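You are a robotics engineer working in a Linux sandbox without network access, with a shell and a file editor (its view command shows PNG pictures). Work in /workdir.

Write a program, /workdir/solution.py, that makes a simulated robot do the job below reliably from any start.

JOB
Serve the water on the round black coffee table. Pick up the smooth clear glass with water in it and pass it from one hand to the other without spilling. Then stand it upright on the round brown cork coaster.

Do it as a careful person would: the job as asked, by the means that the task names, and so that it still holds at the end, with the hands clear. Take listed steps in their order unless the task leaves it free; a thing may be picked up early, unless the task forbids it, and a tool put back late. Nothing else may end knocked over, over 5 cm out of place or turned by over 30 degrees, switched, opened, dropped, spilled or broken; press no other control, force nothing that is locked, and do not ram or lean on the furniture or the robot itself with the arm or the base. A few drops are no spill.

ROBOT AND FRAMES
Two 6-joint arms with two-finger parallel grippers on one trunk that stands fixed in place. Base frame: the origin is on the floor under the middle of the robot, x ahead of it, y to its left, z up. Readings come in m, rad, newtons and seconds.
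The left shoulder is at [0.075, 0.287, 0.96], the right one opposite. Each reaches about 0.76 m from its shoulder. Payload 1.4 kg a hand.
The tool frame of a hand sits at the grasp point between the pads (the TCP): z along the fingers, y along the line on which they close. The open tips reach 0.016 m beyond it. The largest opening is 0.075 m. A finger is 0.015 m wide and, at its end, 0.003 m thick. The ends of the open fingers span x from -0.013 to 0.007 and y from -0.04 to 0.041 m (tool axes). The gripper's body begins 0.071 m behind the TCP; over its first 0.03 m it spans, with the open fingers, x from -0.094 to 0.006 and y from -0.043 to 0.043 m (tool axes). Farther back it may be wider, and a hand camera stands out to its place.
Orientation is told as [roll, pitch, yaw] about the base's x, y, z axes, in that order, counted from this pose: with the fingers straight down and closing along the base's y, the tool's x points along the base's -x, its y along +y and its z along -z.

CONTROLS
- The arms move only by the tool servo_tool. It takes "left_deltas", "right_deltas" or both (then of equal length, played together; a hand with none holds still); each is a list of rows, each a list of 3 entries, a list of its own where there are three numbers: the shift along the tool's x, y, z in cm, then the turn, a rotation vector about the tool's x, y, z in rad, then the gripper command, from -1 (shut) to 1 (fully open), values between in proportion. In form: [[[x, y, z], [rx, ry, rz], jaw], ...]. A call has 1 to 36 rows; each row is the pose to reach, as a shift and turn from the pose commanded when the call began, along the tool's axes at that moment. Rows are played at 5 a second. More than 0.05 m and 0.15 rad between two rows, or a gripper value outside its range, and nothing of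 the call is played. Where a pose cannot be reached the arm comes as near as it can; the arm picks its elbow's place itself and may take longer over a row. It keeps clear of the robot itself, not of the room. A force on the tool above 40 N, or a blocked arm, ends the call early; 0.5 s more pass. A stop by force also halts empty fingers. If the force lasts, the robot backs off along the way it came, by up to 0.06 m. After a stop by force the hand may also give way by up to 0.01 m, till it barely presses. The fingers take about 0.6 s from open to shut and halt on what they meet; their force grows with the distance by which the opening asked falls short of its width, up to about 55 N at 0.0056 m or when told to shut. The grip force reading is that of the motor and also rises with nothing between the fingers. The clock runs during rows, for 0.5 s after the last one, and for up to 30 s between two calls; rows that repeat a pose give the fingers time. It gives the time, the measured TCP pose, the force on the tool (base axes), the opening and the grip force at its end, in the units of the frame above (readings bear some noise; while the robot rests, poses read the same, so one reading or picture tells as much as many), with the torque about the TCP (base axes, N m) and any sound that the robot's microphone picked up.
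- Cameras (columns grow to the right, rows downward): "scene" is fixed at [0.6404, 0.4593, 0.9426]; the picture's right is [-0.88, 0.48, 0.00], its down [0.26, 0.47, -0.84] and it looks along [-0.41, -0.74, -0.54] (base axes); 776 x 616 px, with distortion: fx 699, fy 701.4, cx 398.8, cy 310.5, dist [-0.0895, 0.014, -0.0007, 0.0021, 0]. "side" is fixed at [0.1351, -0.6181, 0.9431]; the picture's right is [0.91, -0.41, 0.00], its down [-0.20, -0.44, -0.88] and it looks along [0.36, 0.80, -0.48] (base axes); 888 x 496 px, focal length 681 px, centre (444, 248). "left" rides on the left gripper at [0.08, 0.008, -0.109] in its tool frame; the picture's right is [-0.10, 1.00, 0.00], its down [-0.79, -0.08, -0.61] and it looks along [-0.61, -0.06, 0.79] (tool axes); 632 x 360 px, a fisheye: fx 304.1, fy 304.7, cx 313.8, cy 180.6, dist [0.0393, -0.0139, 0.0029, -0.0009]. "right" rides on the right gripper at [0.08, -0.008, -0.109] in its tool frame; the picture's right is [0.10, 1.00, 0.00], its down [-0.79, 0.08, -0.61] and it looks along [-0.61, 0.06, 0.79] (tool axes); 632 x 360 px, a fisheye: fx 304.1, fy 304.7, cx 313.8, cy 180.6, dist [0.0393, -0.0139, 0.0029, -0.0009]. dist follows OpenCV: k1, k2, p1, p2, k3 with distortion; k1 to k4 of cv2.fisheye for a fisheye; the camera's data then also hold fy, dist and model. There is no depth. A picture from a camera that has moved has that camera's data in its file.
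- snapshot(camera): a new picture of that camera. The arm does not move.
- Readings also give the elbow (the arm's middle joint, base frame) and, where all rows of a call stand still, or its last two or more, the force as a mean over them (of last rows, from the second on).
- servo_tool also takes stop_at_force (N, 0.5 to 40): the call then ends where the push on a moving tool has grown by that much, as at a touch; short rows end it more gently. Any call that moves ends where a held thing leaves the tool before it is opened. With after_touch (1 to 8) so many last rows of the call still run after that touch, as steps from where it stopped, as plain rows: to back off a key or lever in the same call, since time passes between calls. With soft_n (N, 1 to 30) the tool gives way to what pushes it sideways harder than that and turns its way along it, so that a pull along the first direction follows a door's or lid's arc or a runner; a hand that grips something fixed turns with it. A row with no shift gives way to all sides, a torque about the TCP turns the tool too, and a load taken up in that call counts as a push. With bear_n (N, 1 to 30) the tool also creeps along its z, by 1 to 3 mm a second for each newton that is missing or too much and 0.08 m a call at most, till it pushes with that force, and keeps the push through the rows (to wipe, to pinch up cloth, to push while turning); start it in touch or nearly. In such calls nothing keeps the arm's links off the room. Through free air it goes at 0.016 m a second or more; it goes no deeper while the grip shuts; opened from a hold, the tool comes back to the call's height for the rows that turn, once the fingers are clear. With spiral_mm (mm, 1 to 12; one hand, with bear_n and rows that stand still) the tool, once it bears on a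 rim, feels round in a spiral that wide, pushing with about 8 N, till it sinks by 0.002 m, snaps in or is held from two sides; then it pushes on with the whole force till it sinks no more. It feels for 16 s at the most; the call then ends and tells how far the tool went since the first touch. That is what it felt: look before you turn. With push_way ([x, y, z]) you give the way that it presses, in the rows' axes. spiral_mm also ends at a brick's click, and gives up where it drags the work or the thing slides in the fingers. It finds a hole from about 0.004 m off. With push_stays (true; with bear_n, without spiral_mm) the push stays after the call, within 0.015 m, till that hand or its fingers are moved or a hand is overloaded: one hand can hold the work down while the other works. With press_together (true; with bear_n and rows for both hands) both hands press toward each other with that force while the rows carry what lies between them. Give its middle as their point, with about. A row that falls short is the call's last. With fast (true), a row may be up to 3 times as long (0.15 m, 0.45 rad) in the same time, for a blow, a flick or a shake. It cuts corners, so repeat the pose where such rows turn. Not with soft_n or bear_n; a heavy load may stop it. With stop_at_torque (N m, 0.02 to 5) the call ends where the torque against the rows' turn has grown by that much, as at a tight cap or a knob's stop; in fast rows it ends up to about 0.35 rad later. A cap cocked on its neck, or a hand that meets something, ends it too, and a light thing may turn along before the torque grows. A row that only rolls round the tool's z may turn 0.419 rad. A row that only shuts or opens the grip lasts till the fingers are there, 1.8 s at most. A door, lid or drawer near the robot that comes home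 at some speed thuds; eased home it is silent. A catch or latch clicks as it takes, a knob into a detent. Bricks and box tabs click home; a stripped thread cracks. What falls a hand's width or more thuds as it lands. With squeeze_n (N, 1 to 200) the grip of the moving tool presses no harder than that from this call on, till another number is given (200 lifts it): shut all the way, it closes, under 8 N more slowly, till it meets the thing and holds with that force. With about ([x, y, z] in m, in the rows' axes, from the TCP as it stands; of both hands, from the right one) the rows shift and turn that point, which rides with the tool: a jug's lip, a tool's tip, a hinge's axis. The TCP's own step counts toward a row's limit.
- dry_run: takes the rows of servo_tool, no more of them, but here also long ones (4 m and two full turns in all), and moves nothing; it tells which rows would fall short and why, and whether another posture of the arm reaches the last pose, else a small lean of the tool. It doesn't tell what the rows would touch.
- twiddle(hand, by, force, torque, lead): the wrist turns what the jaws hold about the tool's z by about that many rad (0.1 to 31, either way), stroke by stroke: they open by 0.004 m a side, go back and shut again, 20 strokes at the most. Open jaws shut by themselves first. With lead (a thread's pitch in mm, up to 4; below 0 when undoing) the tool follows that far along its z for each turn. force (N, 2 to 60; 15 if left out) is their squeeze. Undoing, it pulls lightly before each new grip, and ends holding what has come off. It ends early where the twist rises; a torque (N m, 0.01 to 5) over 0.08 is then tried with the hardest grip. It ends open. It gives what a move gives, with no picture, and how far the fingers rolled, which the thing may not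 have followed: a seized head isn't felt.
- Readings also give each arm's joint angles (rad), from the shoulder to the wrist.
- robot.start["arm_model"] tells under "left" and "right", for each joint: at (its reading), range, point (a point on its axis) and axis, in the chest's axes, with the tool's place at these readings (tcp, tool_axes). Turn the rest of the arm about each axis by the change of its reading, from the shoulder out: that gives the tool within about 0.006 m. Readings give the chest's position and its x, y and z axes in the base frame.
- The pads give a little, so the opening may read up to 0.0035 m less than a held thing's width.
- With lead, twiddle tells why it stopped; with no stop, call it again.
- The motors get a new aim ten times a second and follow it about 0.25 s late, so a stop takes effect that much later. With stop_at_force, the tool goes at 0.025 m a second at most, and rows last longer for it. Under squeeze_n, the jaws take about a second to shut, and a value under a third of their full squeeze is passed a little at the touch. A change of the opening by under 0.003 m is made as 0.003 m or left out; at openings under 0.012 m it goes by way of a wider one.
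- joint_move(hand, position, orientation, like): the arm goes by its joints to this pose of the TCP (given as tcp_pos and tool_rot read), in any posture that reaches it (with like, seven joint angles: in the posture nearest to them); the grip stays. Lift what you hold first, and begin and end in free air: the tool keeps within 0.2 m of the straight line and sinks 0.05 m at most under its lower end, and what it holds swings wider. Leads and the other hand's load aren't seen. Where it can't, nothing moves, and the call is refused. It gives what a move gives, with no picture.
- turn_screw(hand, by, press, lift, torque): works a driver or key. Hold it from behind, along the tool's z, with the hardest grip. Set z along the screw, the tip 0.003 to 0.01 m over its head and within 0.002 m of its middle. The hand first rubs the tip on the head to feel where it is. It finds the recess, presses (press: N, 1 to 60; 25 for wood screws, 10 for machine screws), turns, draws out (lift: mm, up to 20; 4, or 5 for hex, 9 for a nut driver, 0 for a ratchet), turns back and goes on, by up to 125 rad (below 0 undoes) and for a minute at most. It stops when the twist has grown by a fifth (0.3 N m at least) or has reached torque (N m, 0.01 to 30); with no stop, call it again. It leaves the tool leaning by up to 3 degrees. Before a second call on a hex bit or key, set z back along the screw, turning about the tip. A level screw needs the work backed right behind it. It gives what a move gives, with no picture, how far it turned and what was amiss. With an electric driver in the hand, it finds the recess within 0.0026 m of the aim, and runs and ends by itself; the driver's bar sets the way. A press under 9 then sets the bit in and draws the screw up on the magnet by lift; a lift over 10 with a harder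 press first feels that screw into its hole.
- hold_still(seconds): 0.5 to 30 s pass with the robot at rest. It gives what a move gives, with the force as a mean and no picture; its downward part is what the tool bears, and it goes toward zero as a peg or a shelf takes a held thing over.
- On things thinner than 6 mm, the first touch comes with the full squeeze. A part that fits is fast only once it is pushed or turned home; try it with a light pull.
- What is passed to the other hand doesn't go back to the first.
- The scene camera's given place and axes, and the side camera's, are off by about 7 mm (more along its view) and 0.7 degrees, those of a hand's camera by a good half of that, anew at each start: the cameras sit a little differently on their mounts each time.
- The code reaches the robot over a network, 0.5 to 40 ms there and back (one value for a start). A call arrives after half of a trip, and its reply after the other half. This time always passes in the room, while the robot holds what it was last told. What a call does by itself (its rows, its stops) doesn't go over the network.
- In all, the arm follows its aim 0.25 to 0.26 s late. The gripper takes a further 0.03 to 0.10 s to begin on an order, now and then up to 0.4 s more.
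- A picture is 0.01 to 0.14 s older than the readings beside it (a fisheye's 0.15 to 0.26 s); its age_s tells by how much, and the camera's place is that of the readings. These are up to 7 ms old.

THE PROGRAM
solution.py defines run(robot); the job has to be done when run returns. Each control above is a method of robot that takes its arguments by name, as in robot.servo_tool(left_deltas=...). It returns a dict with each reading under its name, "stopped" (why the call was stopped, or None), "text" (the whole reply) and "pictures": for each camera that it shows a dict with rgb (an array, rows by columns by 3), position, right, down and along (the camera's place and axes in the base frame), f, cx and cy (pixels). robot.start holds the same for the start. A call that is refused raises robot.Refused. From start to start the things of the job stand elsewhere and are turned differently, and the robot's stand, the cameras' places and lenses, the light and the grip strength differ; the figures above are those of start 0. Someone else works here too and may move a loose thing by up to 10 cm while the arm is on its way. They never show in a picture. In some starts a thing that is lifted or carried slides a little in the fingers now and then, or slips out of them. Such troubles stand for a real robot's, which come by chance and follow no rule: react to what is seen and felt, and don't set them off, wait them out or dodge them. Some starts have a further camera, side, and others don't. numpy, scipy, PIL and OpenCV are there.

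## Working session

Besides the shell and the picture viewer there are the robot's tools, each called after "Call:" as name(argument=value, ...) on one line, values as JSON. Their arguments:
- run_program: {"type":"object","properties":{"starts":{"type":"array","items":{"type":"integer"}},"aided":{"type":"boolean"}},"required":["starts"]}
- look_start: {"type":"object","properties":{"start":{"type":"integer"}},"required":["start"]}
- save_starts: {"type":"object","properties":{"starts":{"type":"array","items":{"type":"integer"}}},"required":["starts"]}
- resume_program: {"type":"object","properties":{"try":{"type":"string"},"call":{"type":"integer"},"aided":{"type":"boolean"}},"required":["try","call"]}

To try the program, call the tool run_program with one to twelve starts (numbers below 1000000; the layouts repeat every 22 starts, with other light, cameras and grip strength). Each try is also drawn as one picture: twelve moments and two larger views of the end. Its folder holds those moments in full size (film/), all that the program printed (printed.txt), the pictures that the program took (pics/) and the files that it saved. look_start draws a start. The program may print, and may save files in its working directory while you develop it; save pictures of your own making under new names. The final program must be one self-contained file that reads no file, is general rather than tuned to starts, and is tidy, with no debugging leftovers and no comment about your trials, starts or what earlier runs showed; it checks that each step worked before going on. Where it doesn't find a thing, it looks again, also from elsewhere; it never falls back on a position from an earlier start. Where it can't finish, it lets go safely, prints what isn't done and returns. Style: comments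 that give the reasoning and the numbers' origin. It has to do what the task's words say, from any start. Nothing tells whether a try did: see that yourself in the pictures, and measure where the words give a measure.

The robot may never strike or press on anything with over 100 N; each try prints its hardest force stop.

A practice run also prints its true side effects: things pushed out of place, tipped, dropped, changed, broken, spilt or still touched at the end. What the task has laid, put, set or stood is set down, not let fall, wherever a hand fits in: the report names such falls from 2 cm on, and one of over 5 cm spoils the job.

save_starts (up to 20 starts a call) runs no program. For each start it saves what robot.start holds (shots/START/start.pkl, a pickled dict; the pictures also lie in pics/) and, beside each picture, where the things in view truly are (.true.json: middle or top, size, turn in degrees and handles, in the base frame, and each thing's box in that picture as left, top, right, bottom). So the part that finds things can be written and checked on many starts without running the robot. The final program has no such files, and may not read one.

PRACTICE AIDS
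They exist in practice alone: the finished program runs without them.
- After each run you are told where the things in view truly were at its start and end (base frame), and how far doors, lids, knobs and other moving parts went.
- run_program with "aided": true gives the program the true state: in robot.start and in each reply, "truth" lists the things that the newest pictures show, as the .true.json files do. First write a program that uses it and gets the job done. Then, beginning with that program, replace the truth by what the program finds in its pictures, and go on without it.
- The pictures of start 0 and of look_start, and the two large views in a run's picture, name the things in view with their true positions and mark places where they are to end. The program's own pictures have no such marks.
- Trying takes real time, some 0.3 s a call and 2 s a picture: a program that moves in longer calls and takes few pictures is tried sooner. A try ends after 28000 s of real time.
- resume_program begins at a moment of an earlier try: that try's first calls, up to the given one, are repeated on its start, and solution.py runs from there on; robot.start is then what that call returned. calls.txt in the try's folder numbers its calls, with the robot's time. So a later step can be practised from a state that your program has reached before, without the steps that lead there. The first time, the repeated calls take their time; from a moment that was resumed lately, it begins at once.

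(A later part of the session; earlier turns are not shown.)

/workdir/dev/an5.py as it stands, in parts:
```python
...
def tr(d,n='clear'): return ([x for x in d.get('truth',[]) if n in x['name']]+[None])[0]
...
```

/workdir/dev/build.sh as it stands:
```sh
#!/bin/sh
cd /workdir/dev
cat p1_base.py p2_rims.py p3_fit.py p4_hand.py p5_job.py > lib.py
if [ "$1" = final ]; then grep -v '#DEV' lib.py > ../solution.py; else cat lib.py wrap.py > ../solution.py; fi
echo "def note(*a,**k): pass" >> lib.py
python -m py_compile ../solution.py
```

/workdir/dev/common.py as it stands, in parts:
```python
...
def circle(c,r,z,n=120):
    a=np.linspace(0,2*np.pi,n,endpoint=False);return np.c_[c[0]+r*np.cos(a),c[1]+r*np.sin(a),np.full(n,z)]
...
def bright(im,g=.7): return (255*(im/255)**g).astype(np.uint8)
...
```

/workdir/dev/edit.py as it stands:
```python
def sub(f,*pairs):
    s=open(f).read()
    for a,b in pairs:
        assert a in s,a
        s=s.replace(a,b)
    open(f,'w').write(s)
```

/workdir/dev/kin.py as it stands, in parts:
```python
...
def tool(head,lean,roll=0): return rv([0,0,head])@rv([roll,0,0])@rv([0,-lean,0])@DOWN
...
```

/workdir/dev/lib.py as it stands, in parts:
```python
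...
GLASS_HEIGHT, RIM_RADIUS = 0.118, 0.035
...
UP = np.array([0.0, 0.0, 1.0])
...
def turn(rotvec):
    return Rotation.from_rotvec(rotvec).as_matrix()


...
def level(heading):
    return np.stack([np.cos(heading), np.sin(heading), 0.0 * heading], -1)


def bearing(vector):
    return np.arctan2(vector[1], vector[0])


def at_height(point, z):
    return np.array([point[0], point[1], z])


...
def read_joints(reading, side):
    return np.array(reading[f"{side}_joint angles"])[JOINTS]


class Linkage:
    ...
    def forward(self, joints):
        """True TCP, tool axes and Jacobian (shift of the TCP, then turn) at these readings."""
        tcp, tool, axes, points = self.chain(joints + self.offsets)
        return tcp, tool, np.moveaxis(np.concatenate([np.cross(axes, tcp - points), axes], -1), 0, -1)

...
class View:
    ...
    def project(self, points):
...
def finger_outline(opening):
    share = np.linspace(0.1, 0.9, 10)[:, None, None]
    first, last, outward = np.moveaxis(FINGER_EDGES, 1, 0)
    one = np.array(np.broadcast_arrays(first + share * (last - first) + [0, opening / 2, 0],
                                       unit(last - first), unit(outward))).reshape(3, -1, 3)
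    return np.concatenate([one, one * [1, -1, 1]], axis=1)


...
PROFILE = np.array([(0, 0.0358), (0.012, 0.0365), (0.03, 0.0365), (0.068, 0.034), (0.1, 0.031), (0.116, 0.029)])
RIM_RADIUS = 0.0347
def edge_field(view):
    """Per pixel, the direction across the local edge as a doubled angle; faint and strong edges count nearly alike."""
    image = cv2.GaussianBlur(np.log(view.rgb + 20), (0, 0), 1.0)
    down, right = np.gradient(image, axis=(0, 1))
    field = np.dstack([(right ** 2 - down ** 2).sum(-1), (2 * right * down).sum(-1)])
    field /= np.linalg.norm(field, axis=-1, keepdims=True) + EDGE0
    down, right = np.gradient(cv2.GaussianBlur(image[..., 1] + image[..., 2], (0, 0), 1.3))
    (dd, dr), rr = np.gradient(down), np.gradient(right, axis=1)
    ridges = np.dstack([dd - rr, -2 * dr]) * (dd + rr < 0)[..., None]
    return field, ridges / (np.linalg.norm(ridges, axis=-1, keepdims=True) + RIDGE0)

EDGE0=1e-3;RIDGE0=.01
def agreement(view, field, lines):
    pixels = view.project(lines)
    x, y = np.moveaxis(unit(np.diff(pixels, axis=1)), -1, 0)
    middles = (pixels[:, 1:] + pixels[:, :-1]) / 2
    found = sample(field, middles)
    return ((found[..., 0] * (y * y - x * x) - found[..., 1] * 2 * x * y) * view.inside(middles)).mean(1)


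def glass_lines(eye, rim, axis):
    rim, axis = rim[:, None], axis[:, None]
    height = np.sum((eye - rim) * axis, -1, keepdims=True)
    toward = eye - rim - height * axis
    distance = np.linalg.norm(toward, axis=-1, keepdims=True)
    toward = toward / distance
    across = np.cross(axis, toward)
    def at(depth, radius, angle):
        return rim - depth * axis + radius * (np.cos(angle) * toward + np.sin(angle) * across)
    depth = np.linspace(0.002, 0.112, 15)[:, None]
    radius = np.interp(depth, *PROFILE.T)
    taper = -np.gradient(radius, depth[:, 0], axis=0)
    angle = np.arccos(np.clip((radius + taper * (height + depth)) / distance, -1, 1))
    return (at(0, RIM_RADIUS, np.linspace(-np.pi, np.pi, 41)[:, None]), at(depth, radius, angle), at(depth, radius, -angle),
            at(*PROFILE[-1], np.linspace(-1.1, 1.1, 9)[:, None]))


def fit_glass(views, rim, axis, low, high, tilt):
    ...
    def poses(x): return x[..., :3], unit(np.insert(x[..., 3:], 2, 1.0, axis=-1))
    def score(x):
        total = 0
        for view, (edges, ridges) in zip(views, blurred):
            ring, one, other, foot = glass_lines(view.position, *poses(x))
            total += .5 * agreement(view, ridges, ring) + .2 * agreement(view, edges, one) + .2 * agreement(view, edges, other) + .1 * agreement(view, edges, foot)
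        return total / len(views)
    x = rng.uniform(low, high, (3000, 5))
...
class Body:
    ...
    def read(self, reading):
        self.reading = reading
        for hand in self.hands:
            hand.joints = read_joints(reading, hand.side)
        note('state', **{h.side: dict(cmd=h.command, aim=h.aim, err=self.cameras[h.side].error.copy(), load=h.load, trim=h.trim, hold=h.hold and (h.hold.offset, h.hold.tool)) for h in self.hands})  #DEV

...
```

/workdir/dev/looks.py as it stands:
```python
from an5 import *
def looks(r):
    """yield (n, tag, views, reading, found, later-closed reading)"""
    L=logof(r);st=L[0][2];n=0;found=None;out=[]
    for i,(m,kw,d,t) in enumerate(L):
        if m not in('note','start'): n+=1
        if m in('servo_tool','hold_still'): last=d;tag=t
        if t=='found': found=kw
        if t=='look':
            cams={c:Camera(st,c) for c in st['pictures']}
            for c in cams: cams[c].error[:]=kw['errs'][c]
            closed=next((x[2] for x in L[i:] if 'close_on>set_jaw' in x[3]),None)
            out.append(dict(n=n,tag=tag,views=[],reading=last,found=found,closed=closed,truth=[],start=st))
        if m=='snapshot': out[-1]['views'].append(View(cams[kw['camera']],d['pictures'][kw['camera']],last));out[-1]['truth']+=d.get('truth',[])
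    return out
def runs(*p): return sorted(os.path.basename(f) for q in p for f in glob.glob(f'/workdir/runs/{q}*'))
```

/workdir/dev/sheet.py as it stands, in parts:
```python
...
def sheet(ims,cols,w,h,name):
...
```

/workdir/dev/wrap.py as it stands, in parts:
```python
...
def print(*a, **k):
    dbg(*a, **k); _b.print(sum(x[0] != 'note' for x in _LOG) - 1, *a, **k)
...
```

View /tmp/a.png

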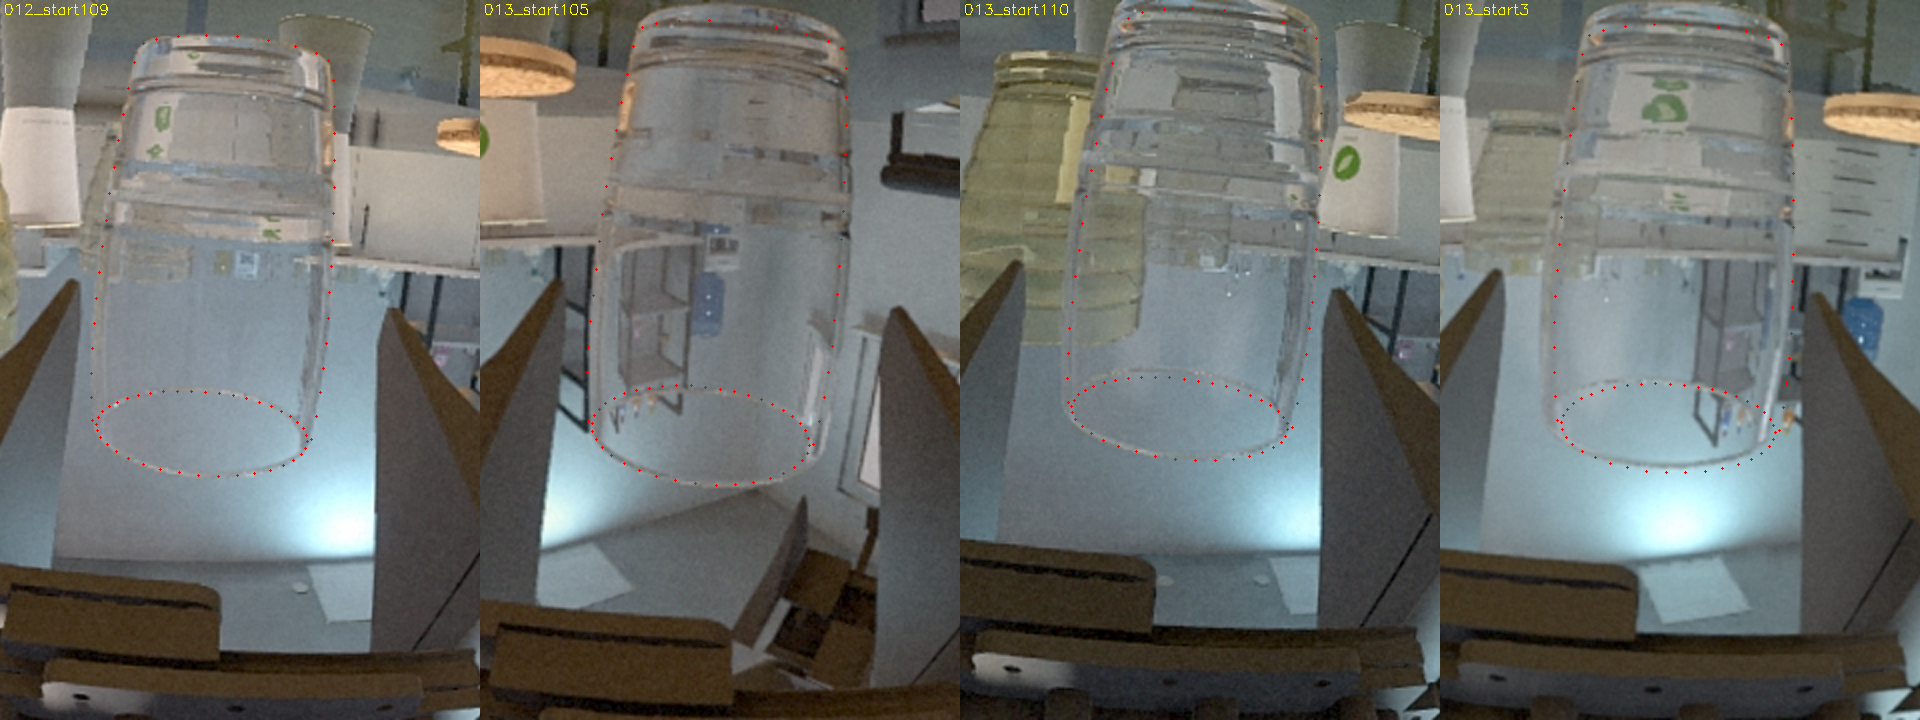

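```bash
cd /workdir/dev; python an5.py 013_start102 38 100 | cut -c1-170; python an5.py 013_start108 39 50| cut -c1-170; python - <<'E'
from edit import *
sub('p3_fit.py',("""    return (at(0, RIM_RADIUS, np.linspace(-np.pi, np.pi, 41)[:, None]), at(depth, radius, angle), at(depth, radius, -angle),
            at(*PROFILE[-1], np.linspace(-1.1, 1.1, 9)[:, None]))""",
"""    walls = [at(depth, radius - inset, sign * angle) for inset in (OUT, WALL) for sign in (1, -1)]
    return at(0, RIM_RADIUS, np.linspace(-np.pi, np.pi, 41)[:, None]), *walls, at(*PROFILE[-1], np.linspace(-1.1, 1.1, 9)[:, None])"""),
("""            ring, one, other, foot = glass_lines(view.position, *poses(x))
            total += .5 * agreement(view, ridges, ring) + .2 * agreement(view, edges, one) + .2 * agreement(view, edges, other) + .1 * agreement(view, edges, foot)
""","""            ring, *outline = glass_lines(view.position, *poses(x))
            total += 0.5 * agreement(view, ridges, ring) + 0.1 * sum(agreement(view, edges, line) for line in outline)
"""),("EDGE0=1e-3;","OUT=0;WALL=.0025;EDGE0=1e-3;"))
E
./build.sh
cat > /tmp/a.py <<'E'
import sys;sys.path.insert(0,'/workdir/dev')
from looks import *
import lib
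np.set_printoptions(formatter={'float':'{:4.1f}'.format},linewidth=220)
D=[]
for r in runs('012','013'):
  for k in looks(r):
    if not k['tag'].endswith('pick_up>look'): continue
    V=k['views'];own=[v for v in V if v.camera.name=='right'][0];g=k['found']['g']+GLASS_HEIGHT*UP
    if own.tcp[2]<.53:
        p,R,_=own.camera.linkage.forward(read_joints(k['closed'],'right'));true=(tr(k)['centre']-own.tcp)@own.tool[:,1]-(tr(k['closed'])['centre']-p)@R[:,1]
        D.append((own,g,true))
for lib.OUT,lib.WALL in ((0,0),(0,.002),(0,.0025),(0,.003),(-.0005,.002),(-.0005,.0025),(-.0005,.0015)):
    w=np.array([.008,.008,.005]);F=[fit_glass([own],g,UP,-w,w,.04) for own,g,_ in D]
    print(lib.OUT,lib.WALL,np.array([1000*((rim-.04*ax-own.tcp)@own.tool[:,1]-true) for (rim,ax,s),(own,g,true) in zip(F,D)]),np.mean([f[2] for f in F]).round(3),np.array([1000*(rim-g)@level(bearing(own.tool[:,2])) for (rim,ax,s),(own,g,true) in zip(F,D)]))
E
python /tmp/a.py
```

```text
 38  42.9         pick_up>settle |r [  -0    3  -24] ln 70.1 rl -0.1 w 73.5 e [   1   -1    1] t 1 gap 36 
 39  43.8         pick_up>settle |r [   1    3  -23] ln 70.0 rl  0.1 w 73.5 e [  -1    0    0] t 1 gap 36 
 40  44.9 le>>pick_up>watch>look |r [   1    3  -23] ln 70.0 rl  0.1 w 73.5 e [  -1    0    0] t 1 gap 36 
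      ## watch right [3.7 0.  2.4] [-0.5  0.1 -0. ] 0.33 gap 38 coaster [ 0. -4. -0.] 0.34
      ## pass 0.96 [0.412 0.051 0.431] 75.0 25.0
 45  49.4   pass_over>carry>move |r [   1    1  -23] ln 69.6 rl -0.3 w 73.5 e [  -0   -1    1] t 1 gap 39 
 46  50.4 _over>carry>watch>look |r [   1    1  -23] ln 69.6 rl -0.3 w 73.5 e [  -0   -1    1] t 1 gap 39 
      ## watch right [2.4 0.5 4.2] [-0.4 -0.4  0. ] 0.38 gap 39 coaster [ 0. -4. -0.] 0.38
 51  53.5   pass_over>carry>move |r [ -10  -17  -87] ln 75.1 rl -2.9 w  0.0 e [  17  -11   27] t 8 gap 3 stopped in row 8 (right hand): the held thing left the tool; the 
      ## Setback: stopped in row 8 (right hand): the held thing left the tool; the commanded pose is now the measured one.
 52  57.6 e>>let_go>release>move |r [  -8  -19 -133] ln 74.6 rl -2.5 w  0.0 e [  -2    2   -4] t 8 gap 3 
 53  59.2 e>>let_go>release>move t 8 gap 3 
      ## coaster [0.421 0.046 0.431] 0.57
      ## rim [0.494 0.021 0.545] 0.27
      ## obstacles 3
      ## standing [-1.1  0.4 -0. ] [ 6.3 -1.6] 0.45
      ## pick right 65.0 0.92 70.0
 72  82.8  <module>>pick_up>move t 8 gap 3 
 73  83.8 ><module>>pick_up>look t 8 gap 3 
      ## standing [ 0.2 -0.2  3.9] [ 6.3 -1.1] 0.46
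 78  89.2  <module>>pick_up>move |r [  49   10  -17] ln 70.2 rl -0.2 w 74.9 e [   0   -1    1] t 8 gap 3 
 79  90.1         pick_up>settle |r [  50    9  -16] ln 69.9 rl  0.1 w 74.9 e [  -0   -1   -0] t 8 gap 3 
 80  91.0         pick_up>settle |r [  51    8  -15] ln 69.7 rl  0.2 w 74.9 e [  -1    0   -1] t 8 gap 3 
 81  92.0 ><module>>pick_up>look |r [  51    8  -15] ln 69.7 rl  0.2 w 74.9 e [  -1    0   -1] t 8 gap 3 
      ## standing [-0.5  0.7  1.2] [ 7.  -1.8] 0.44
 86  94.3  <module>>pick_up>move |r [  51    7  -15] ln 69.7 rl  0.3 w 74.9 e [  -1    0   -1] t 8 gap 3 
 87  98.0  pick_up>close_on>move |r [  14    5  -14] ln 69.7 rl  0.5 w 74.9 e [  -2    4   -2] t 8 gap 3 
 88  99.5 ck_up>close_on>set_jaw |r [  14    3  -14] ln 69.7 rl  0.5 w 72.4 e [  -1    4   -2] t 8 gap 3 
 89 101.1   pick_up>shift_weight |r [  14    4  -14] ln 69.8 rl  0.4 w 72.4 e [  -1    3   -2] t 8 gap 3 
 90 103.0  <module>>pick_up>move |r [  13    5  -16] ln 69.4 rl  0.9 w 72.4 e [  -3    4   -6] t 8 gap 37 
 91 103.9         pick_up>settle |r [  15    7  -17] ln 70.1 rl -0.6 w 72.4 e [   0   -3    2] t 7 gap 44 
 92 104.9         pick_up>settle |r [  13    4  -15] ln 69.9 rl -0.0 w 72.4 e [  -0    2   -0] t 7 gap 44 
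 93 105.9 le>>pick_up>watch>look |r [  13    4  -15] ln 69.8 rl  0.1 w 72.4 e [  -1    2   -1] t 7 gap 43 
      ## watch right [-7.1 -1.  -4.6] [-6.8 -1.4  0.1] 0.39 gap 44 coaster [ 0. -4. -0.] 0.39
      ## pass 0.96 [0.417 0.049 0.431] 75.0 25.0
 98 110.4   pass_over>carry>move |r [  16    1  -16] ln 71.7 rl -6.6 w 72.1 e [   1   -1    2] t 1 gap 41 
 99 111.4 _over>carry>watch>look |r [  15    1  -17] ln 71.8 rl -6.7 w 72.1 e [   2   -2    3] t 1 gap 41 
 39  44.3         pick_up>settle |r [  10   -3  -21] ln 70.1 rl -0.0 w 72.4 e [  -1    0   -0] t 1 gap 38 
 40  45.3 le>>pick_up>watch>look |r [  10   -3  -21] ln 70.1 rl -0.0 w 72.4 e [  -1    0   -0] t 1 gap 38 
      ## watch right [-3.5  4.2  0.8] [-0.5 -0.9  0. ] 0.53 gap 39 coaster [ 1.  1. -0.] 0.3
      ## pass 1.0 [0.551 0.079 0.431] 50.0 25.0
 45  49.0   pass_over>carry>move |r [ -20  -23  -85] ln 75.2 rl  2.4 w  0.0 e [  10   -9   25] t 0 gap 0 stopped in row 7 (right hand): the held thing left the tool; the 
      ## Setback: stopped in row 7 (right hand): the held thing left the tool; the commanded pose is now the measured one.
 46  53.2 e>>let_go>release>move |r [ -19  -20 -132] ln 74.8 rl  2.0 w  0.0 e [  -1   -3   -3] t 0 gap 0 
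 47  54.7 e>>let_go>release>move t 0 gap 0 
0 0 [-0.8 -0.5 -0.2  0.7 -0.1 -0.9 -3.0  0.8  0.4  0.2  3.0 -0.4  0.3  0.4  2.4] 0.412 [ 2.1 -1.1 -7.1 -2.7 -7.4 -0.8  3.9  4.5 -2.7 -3.4 -3.7  3.2  0.9  3.4  0.5]
0 0.002 [ 2.0  0.3  0.7  0.7 -0.1 -0.8 -2.9  0.3  1.6  1.3  2.7 -0.6  0.1 -0.8  2.3] 0.404 [-6.6  0.1 -4.0 -2.2 -7.6 -3.8  3.3 -0.6 -2.4 -3.9 -4.1  2.9  0.8 -2.6  0.2]
0 0.0025 [ 0.7  0.6  0.8  0.5 -0.2 -0.7 -2.8  0.2  1.9  1.3  2.4 -0.8  0.1 -0.9  2.1] 0.398 [-4.3  0.2 -5.5 -1.9 -7.8 -3.8  3.3 -0.4 -2.3 -4.2 -3.7  2.9  0.9 -3.1 -0.5]
0 0.003 [ 0.7 -0.3  0.8  0.5 -0.1 -0.6 -2.8  0.2  2.5  1.4  2.5 -0.6  0.2 -1.0  2.1] 0.393 [-4.4  1.9 -5.9 -2.0 -7.4 -3.7  3.4 -0.7 -2.8 -4.5 -3.7  2.8  0.7 -2.9 -0.2]
-0.0005 0.002 [ 0.6  0.5  0.0  0.3 -0.2 -0.6 -2.5  0.2  2.0  1.5  2.4 -0.9  0.2 -0.4  2.1] 0.394 [-1.1  0.5 -6.1 -1.6 -7.3 -0.6  4.0 -0.6 -2.2 -3.9 -4.1  3.1  0.6 -2.3  0.6]
-0.0005 0.0025 [ 0.2 -3.3  0.1  0.4 -0.4 -0.6 -2.4 -0.1  2.2  1.5  2.4 -1.1  0.1 -0.6  2.0] 0.391 [-3.9  1.8 -6.6 -2.2 -7.5 -0.8  3.7 -0.1 -2.8 -4.2 -3.8  2.9  0.9 -2.3  0.0]
-0.0005 0.0015 [-0.5  0.5  0.4  0.3 -0.0 -0.6 -2.7  0.5  1.6  0.9  2.5 -0.8 -0.1 -0.5  2.4] 0.394 [ 0.2  1.5 -3.4 -1.8 -7.5 -0.7  3.5  5.7 -2.2 -3.9 -4.0  3.2  0.6 -2.6  0.5]
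```

```bash
cd /workdir/dev; python - <<'E'
s=open('/tmp/a.py').read()
s=s[:s.index('for lib.OUT')]+'''
ims=[]
for own,g,true in D:
  o=''
  for lib.OUT,lib.WALL in ((0,0),(0,.0025)):
    w=np.array([.015,.015,.012]);rim,ax,s=fit_glass([own],g,UP,-w,w,.15);Z=turn(bearing(own.tool[:,2])*UP)
    o+=' | err %4.1f d %s tilt %s %.2f'%(1000*((rim-.04*ax-own.tcp)@own.tool[:,1]-true),1000*(rim-g)@Z,np.degrees(ax@Z)[:2],s)
  print(o,1000*own.camera.error[:3])
  im=cv2.resize(bright(own.data['rgb']),None,fx=2,fy=2,interpolation=cv2.INTER_CUBIC)
  for l in glass_lines(own.position,rim[None],ax[None])[:3]+(own.tcp+finger_outline(own.opening)[0]@own.tool.T,):
        for u in own.project(l).reshape(-1,2): cv2.circle(im,tuple(((u+.5)*2).astype(int)),1,(255,0,0),-1)
  ims.append((len(ims),im[:,400:880]))
sheet([ims[i] for i in (0,2,3,4,6,8,10,14)],4,480,720,'/tmp/a.png')
'''
open('/tmp/b.py','w').write(s)
E
python /tmp/b.py
```

```text
 | err -0.5 d [ 2.8 -0.9  1.1] tilt [ 3.5  0.5] 0.39 | err  0.7 d [-4.3  0.3 -1.6] tilt [ 2.0  0.5] 0.38 [ 1.5  2.5  5.5]
 | err -1.1 d [17.2 -5.1 11.5] tilt [-0.6  0.1] 0.38 | err  0.7 d [ 1.4 -2.6  2.1] tilt [ 2.6  1.1] 0.38 [-0.0 -2.3 -1.8]
 | err  0.2 d [ 1.6  2.0  6.5] tilt [ 1.4 -0.1] 0.39 | err  0.7 d [-6.3  2.3  2.4] tilt [-1.6 -0.3] 0.36 [-2.0 -1.9  1.3]
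 | err  0.6 d [-2.2 -4.2  1.4] tilt [ 0.2  1.3] 0.50 | err  0.5 d [-2.1 -4.3  1.3] tilt [ 0.7  1.4] 0.46 [-1.4  0.3  5.3]
 | err  0.0 d [ 5.4  1.1 10.2] tilt [ 2.4 -5.4] 0.45 | err  0.5 d [ 5.6  1.8 10.4] tilt [ 2.5 -5.1] 0.42 [-1.2  0.6  5.0]
 | err -0.9 d [-0.8 -2.6  3.1] tilt [ 0.3 -0.1] 0.53 | err -0.7 d [-3.6 -2.5  1.7] tilt [-0.6 -0.2] 0.51 [-2.5  4.7  4.3]
 | err -2.9 d [ 4.0 -1.0  2.9] tilt [ 3.7 -0.6] 0.44 | err -2.8 d [ 3.6 -0.9  2.8] tilt [ 3.3 -0.7] 0.39 [-3.1 -4.5  6.4]
 | err  1.0 d [ 6.1  3.1  1.8] tilt [ 3.5  1.9] 0.36 | err  0.3 d [-0.5  2.1 -0.7] tilt [ 1.4  1.5] 0.34 [-2.5 -5.1  0.6]
 | err  1.5 d [14.2  2.2 12.0] tilt [ 5.0 -2.0] 0.35 | err  1.7 d [13.7  2.8 11.5] tilt [ 5.8 -1.5] 0.32 [ 3.8  0.3 -2.5]
 | err -0.2 d [14.1  1.3 11.9] tilt [ 1.8 -0.8] 0.33 | err -0.3 d [14.4  1.2 12.0] tilt [ 1.8 -0.8] 0.32 [ 3.8  0.1 -2.9]
 | err  2.8 d [-4.0  2.4  1.4] tilt [-2.3 -0.6] 0.40 | err  2.8 d [-4.5  2.2  1.0] tilt [-2.4 -0.8] 0.36 [-1.7  2.1 -2.7]
 | err  1.9 d [15.4  0.3 11.4] tilt [ 3.8 -0.1] 0.41 | err -0.8 d [ 2.8 -2.3  4.4] tilt [ 0.7 -0.0] 0.46 [ 0.8  2.9 -5.5]
 | err  0.3 d [ 0.5 -3.0  3.5] tilt [-0.4  0.7] 0.49 | err  0.2 d [ 0.6 -2.9  3.3] tilt [ 0.2  1.0] 0.46 [-1.1  0.1 -3.6]
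 | err -1.0 d [-2.6  4.5 -0.9] tilt [ 1.4 -0.5] 0.49 | err -1.0 d [-2.5  4.5 -0.9] tilt [ 1.5 -0.5] 0.47 [ 2.9  0.2 -3.5]
 | err  2.2 d [-0.4  6.2  2.6] tilt [ 1.2  2.3] 0.44 | err  2.2 d [-0.2  6.4  2.9] tilt [ 1.4  2.8] 0.40 [-1.2  1.3 -2.9]
```

View /tmp/a.png

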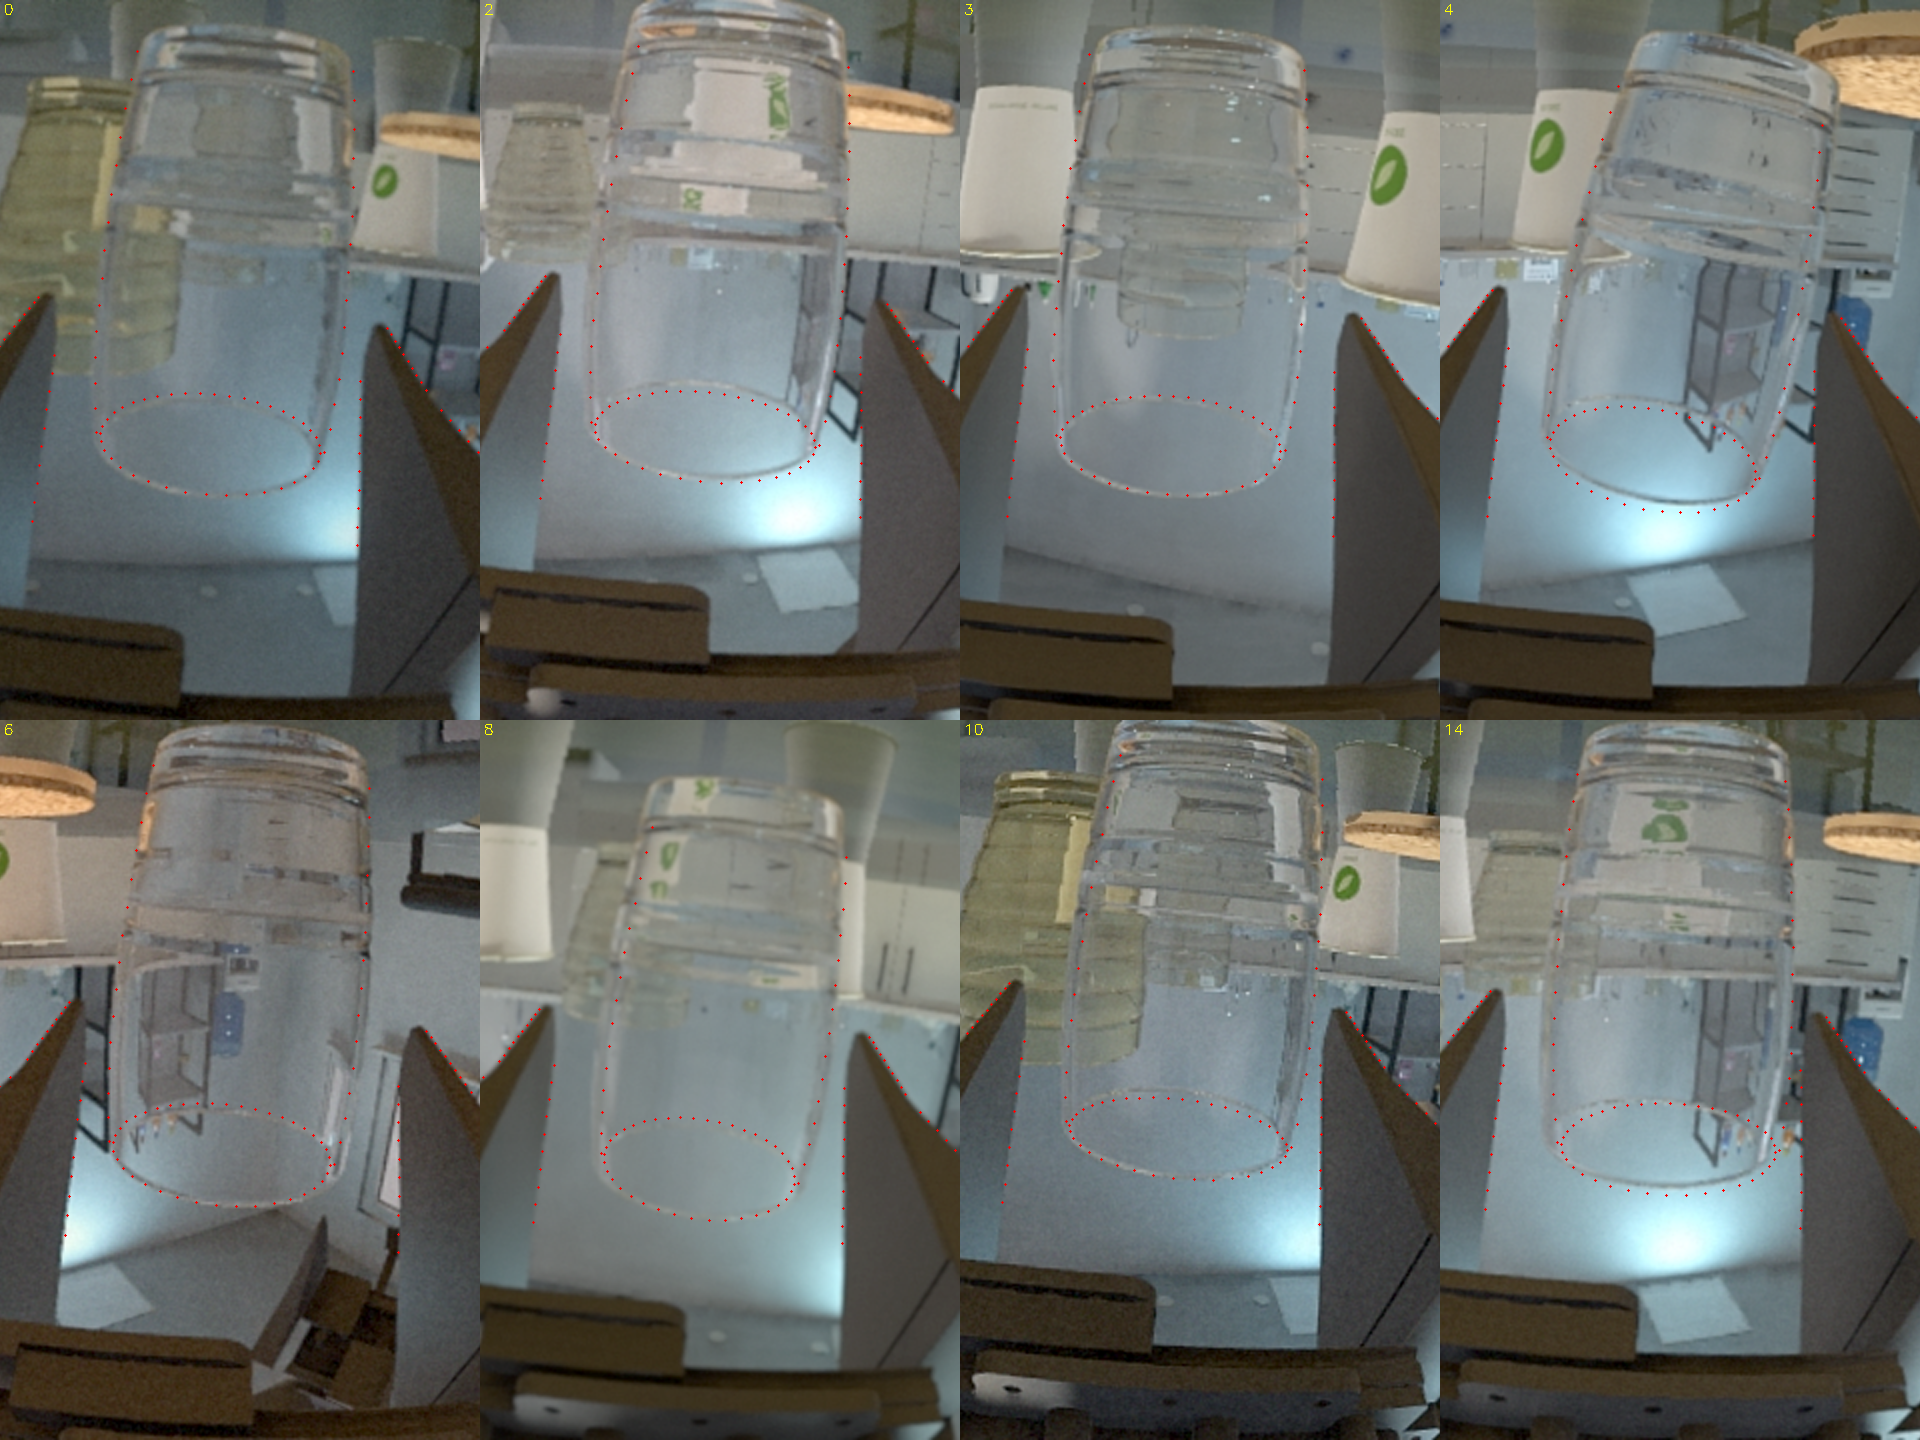

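```bash
cd /workdir/dev; python - <<'E'
from edit import *
sub('p3_fit.py',("""    down, right = np.gradient(cv2.GaussianBlur(image[..., 1] + image[..., 2], (0, 0), 1.3))
""","""    if MED: lines = np.abs(image - np.log(cv2.medianBlur(view.data["rgb"], MED) + np.float32(20))).sum(-1) * 2 / 3
    else: lines = image[..., 1] + image[..., 2]
    down, right = np.gradient(cv2.GaussianBlur(lines, (0, 0), SIG))
"""),("OUT=0;","MED=9;SIG=1.3;OUT=0;"))
E
./build.sh
cat > t_lat.py <<'E'
from looks import *
import lib
from multiprocessing import Pool
np.set_printoptions(formatter={'float':'{:4.1f}'.format},linewidth=250)
D=[];W=[]
for r in runs('012','013'):
  for k in looks(r):
    V=k['views']
    if k['tag'].endswith('pick_up>look'):
      own=[v for v in V if v.camera.name=='right'][0];g=k['found']['g']+GLASS_HEIGHT*UP
      if own.tcp[2]<.53:
        p,R,_=own.camera.linkage.forward(read_joints(k['closed'],'right'));true=(tr(k)['centre']-own.tcp)@own.tool[:,1]-(tr(k['closed'])['centre']-p)@R[:,1]
        D.append((own,g,true))
    if k['tag'].endswith('pass_over>watch>look'):
        W.append((V,tr(k)['centre']+at_height(k['found']['C']-tr(k,'coaster')['centre'],0),tr(k)['tilt']))
def f(P):
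    cv2.setNumThreads(0)
    lib.OUT,lib.WALL,lib.MED,lib.SIG,lib.RIDGE0=P
    w=np.array([.01,.01,.006]);F=[fit_glass([own],g,UP,-w,w,.12) for own,g,_ in D]
    e=np.array([1000*((rim-.04*ax-own.tcp)@own.tool[:,1]-true) for (rim,ax,s),(own,g,true) in zip(F,D)])
    o=f"{P} {e} rms {np.sqrt((e**2).mean()):.2f} score {np.mean([f[2] for f in F]):.3f} depth sd {np.std([1000*(rim-g)@level(bearing(own.tool[:,2])) for (rim,ax,s),(own,g,true) in zip(F,D)]):.1f}"
    E=[]
    for V,c,t in W:
        rim,ax,s=fit_glass(V,c+.059*UP,UP,[-.015,-.015,-.04],[.015,.015,.02],.2);E.append([*(1000*(rim-.059*ax-c)),np.degrees(np.arccos(ax[2]))-t,100*s])
    return o+f" | held mean {np.mean(E,0)} sd {np.std(E,0)}"
if __name__=='__main__':
    with Pool(2) as p:
        for o in p.imap(f,eval(sys.argv[1])): print(o,flush=True)
E
OMP_NUM_THREADS=1 timeout 560 python t_lat.py "[(0,0,0,1.3,.01),(0,0,9,1.0,.01),(0,.0025,9,1.0,.01),(-.0005,.002,9,1.0,.01),(-.0005,-.0005,9,1.0,.01),(0,0,13,1.0,.01),(0,0,9,1.0,.004),(0,.0025,13,1.3,.004)]"
```

```text
(0, 0, 0, 1.3, 0.01) [-0.7 -0.5  0.4  0.6  0.4 -0.9 -2.9  1.2  0.2  0.2  2.8 -0.3  0.3  0.2  2.3] rms 1.31 score 0.425 depth sd 3.1 | held mean [-0.3 -0.5  2.2  0.1 37.7] sd [ 1.3  1.4  1.5  0.7  6.1]
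(0, 0, 9, 1.0, 0.01) [ 0.3 -1.0 -0.3  0.7  0.2 -0.9 -3.0  1.1 -0.1 -0.8  1.8  0.3  0.3 -1.5  1.0] rms 1.15 score 0.435 depth sd 3.6 | held mean [-0.5 -0.4  2.3  0.8 33.1] sd [ 1.2  1.4  1.5  1.6  6.1]
(0, 0.0025, 9, 1.0, 0.01) [ 0.4 -0.9 -0.2  0.6  0.5 -0.7 -2.5 -0.3  0.5 -0.7  2.2  0.3  0.3 -1.0 -0.3] rms 1.03 score 0.405 depth sd 3.3 | held mean [-0.2 -0.5  2.0  0.5 30.8] sd [ 1.5  1.5  1.8  1.0  5.1]
(-0.0005, 0.002, 9, 1.0, 0.01) [ 0.2 -0.8 -0.6  0.4  0.8 -0.7 -2.3  0.2  0.2 -0.8  2.0  0.3  0.2 -0.9  0.2] rms 0.93 score 0.400 depth sd 3.4 | held mean [-0.1 -0.7  2.0  0.5 31.1] sd [ 1.5  1.6  1.9  1.0  5.3]
(-0.0005, -0.0005, 9, 1.0, 0.01) [ 0.4 -1.0 -0.7  0.6  0.5 -0.7 -2.4  0.3 -0.1 -0.7  1.6  0.3  0.5 -0.6  1.1] rms 0.95 score 0.433 depth sd 3.1 | held mean [-0.5 -0.7  2.3  0.7 33.1] sd [ 1.3  1.5  1.5  1.6  6.3]
(0, 0, 13, 1.0, 0.01) [ 0.6 -0.9 -0.2  0.7  0.2 -0.9 -2.9  0.2 -0.0 -0.8  2.0  0.3  0.2 -1.0  1.0] rms 1.08 score 0.449 depth sd 3.2 | held mean [-0.3 -0.4  2.4  0.4 34.7] sd [ 1.3  1.5  1.7  0.7  6.3]
(0, 0, 9, 1.0, 0.004) [ 0.4 -0.9 -0.3  0.7  0.1 -0.9 -3.0  0.2 -0.2 -0.7  2.1  0.3  0.2 -1.5  1.0] rms 1.15 score 0.474 depth sd 3.0 | held mean [-0.5 -0.4  2.0  0.4 34.8] sd [ 1.4  1.4  1.5  0.6  6.3]
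(0, 0.0025, 13, 1.3, 0.004) [ 0.3 -0.9 -0.4  0.5  0.4 -0.7 -2.5 -0.2  0.6 -0.8  2.4  0.3  0.2 -1.0 -0.4] rms 1.04 score 0.462 depth sd 3.3 | held mean [-0.2 -0.6  1.8  0.4 33.6] sd [ 1.4  1.6  1.7  0.8  5.2]
```

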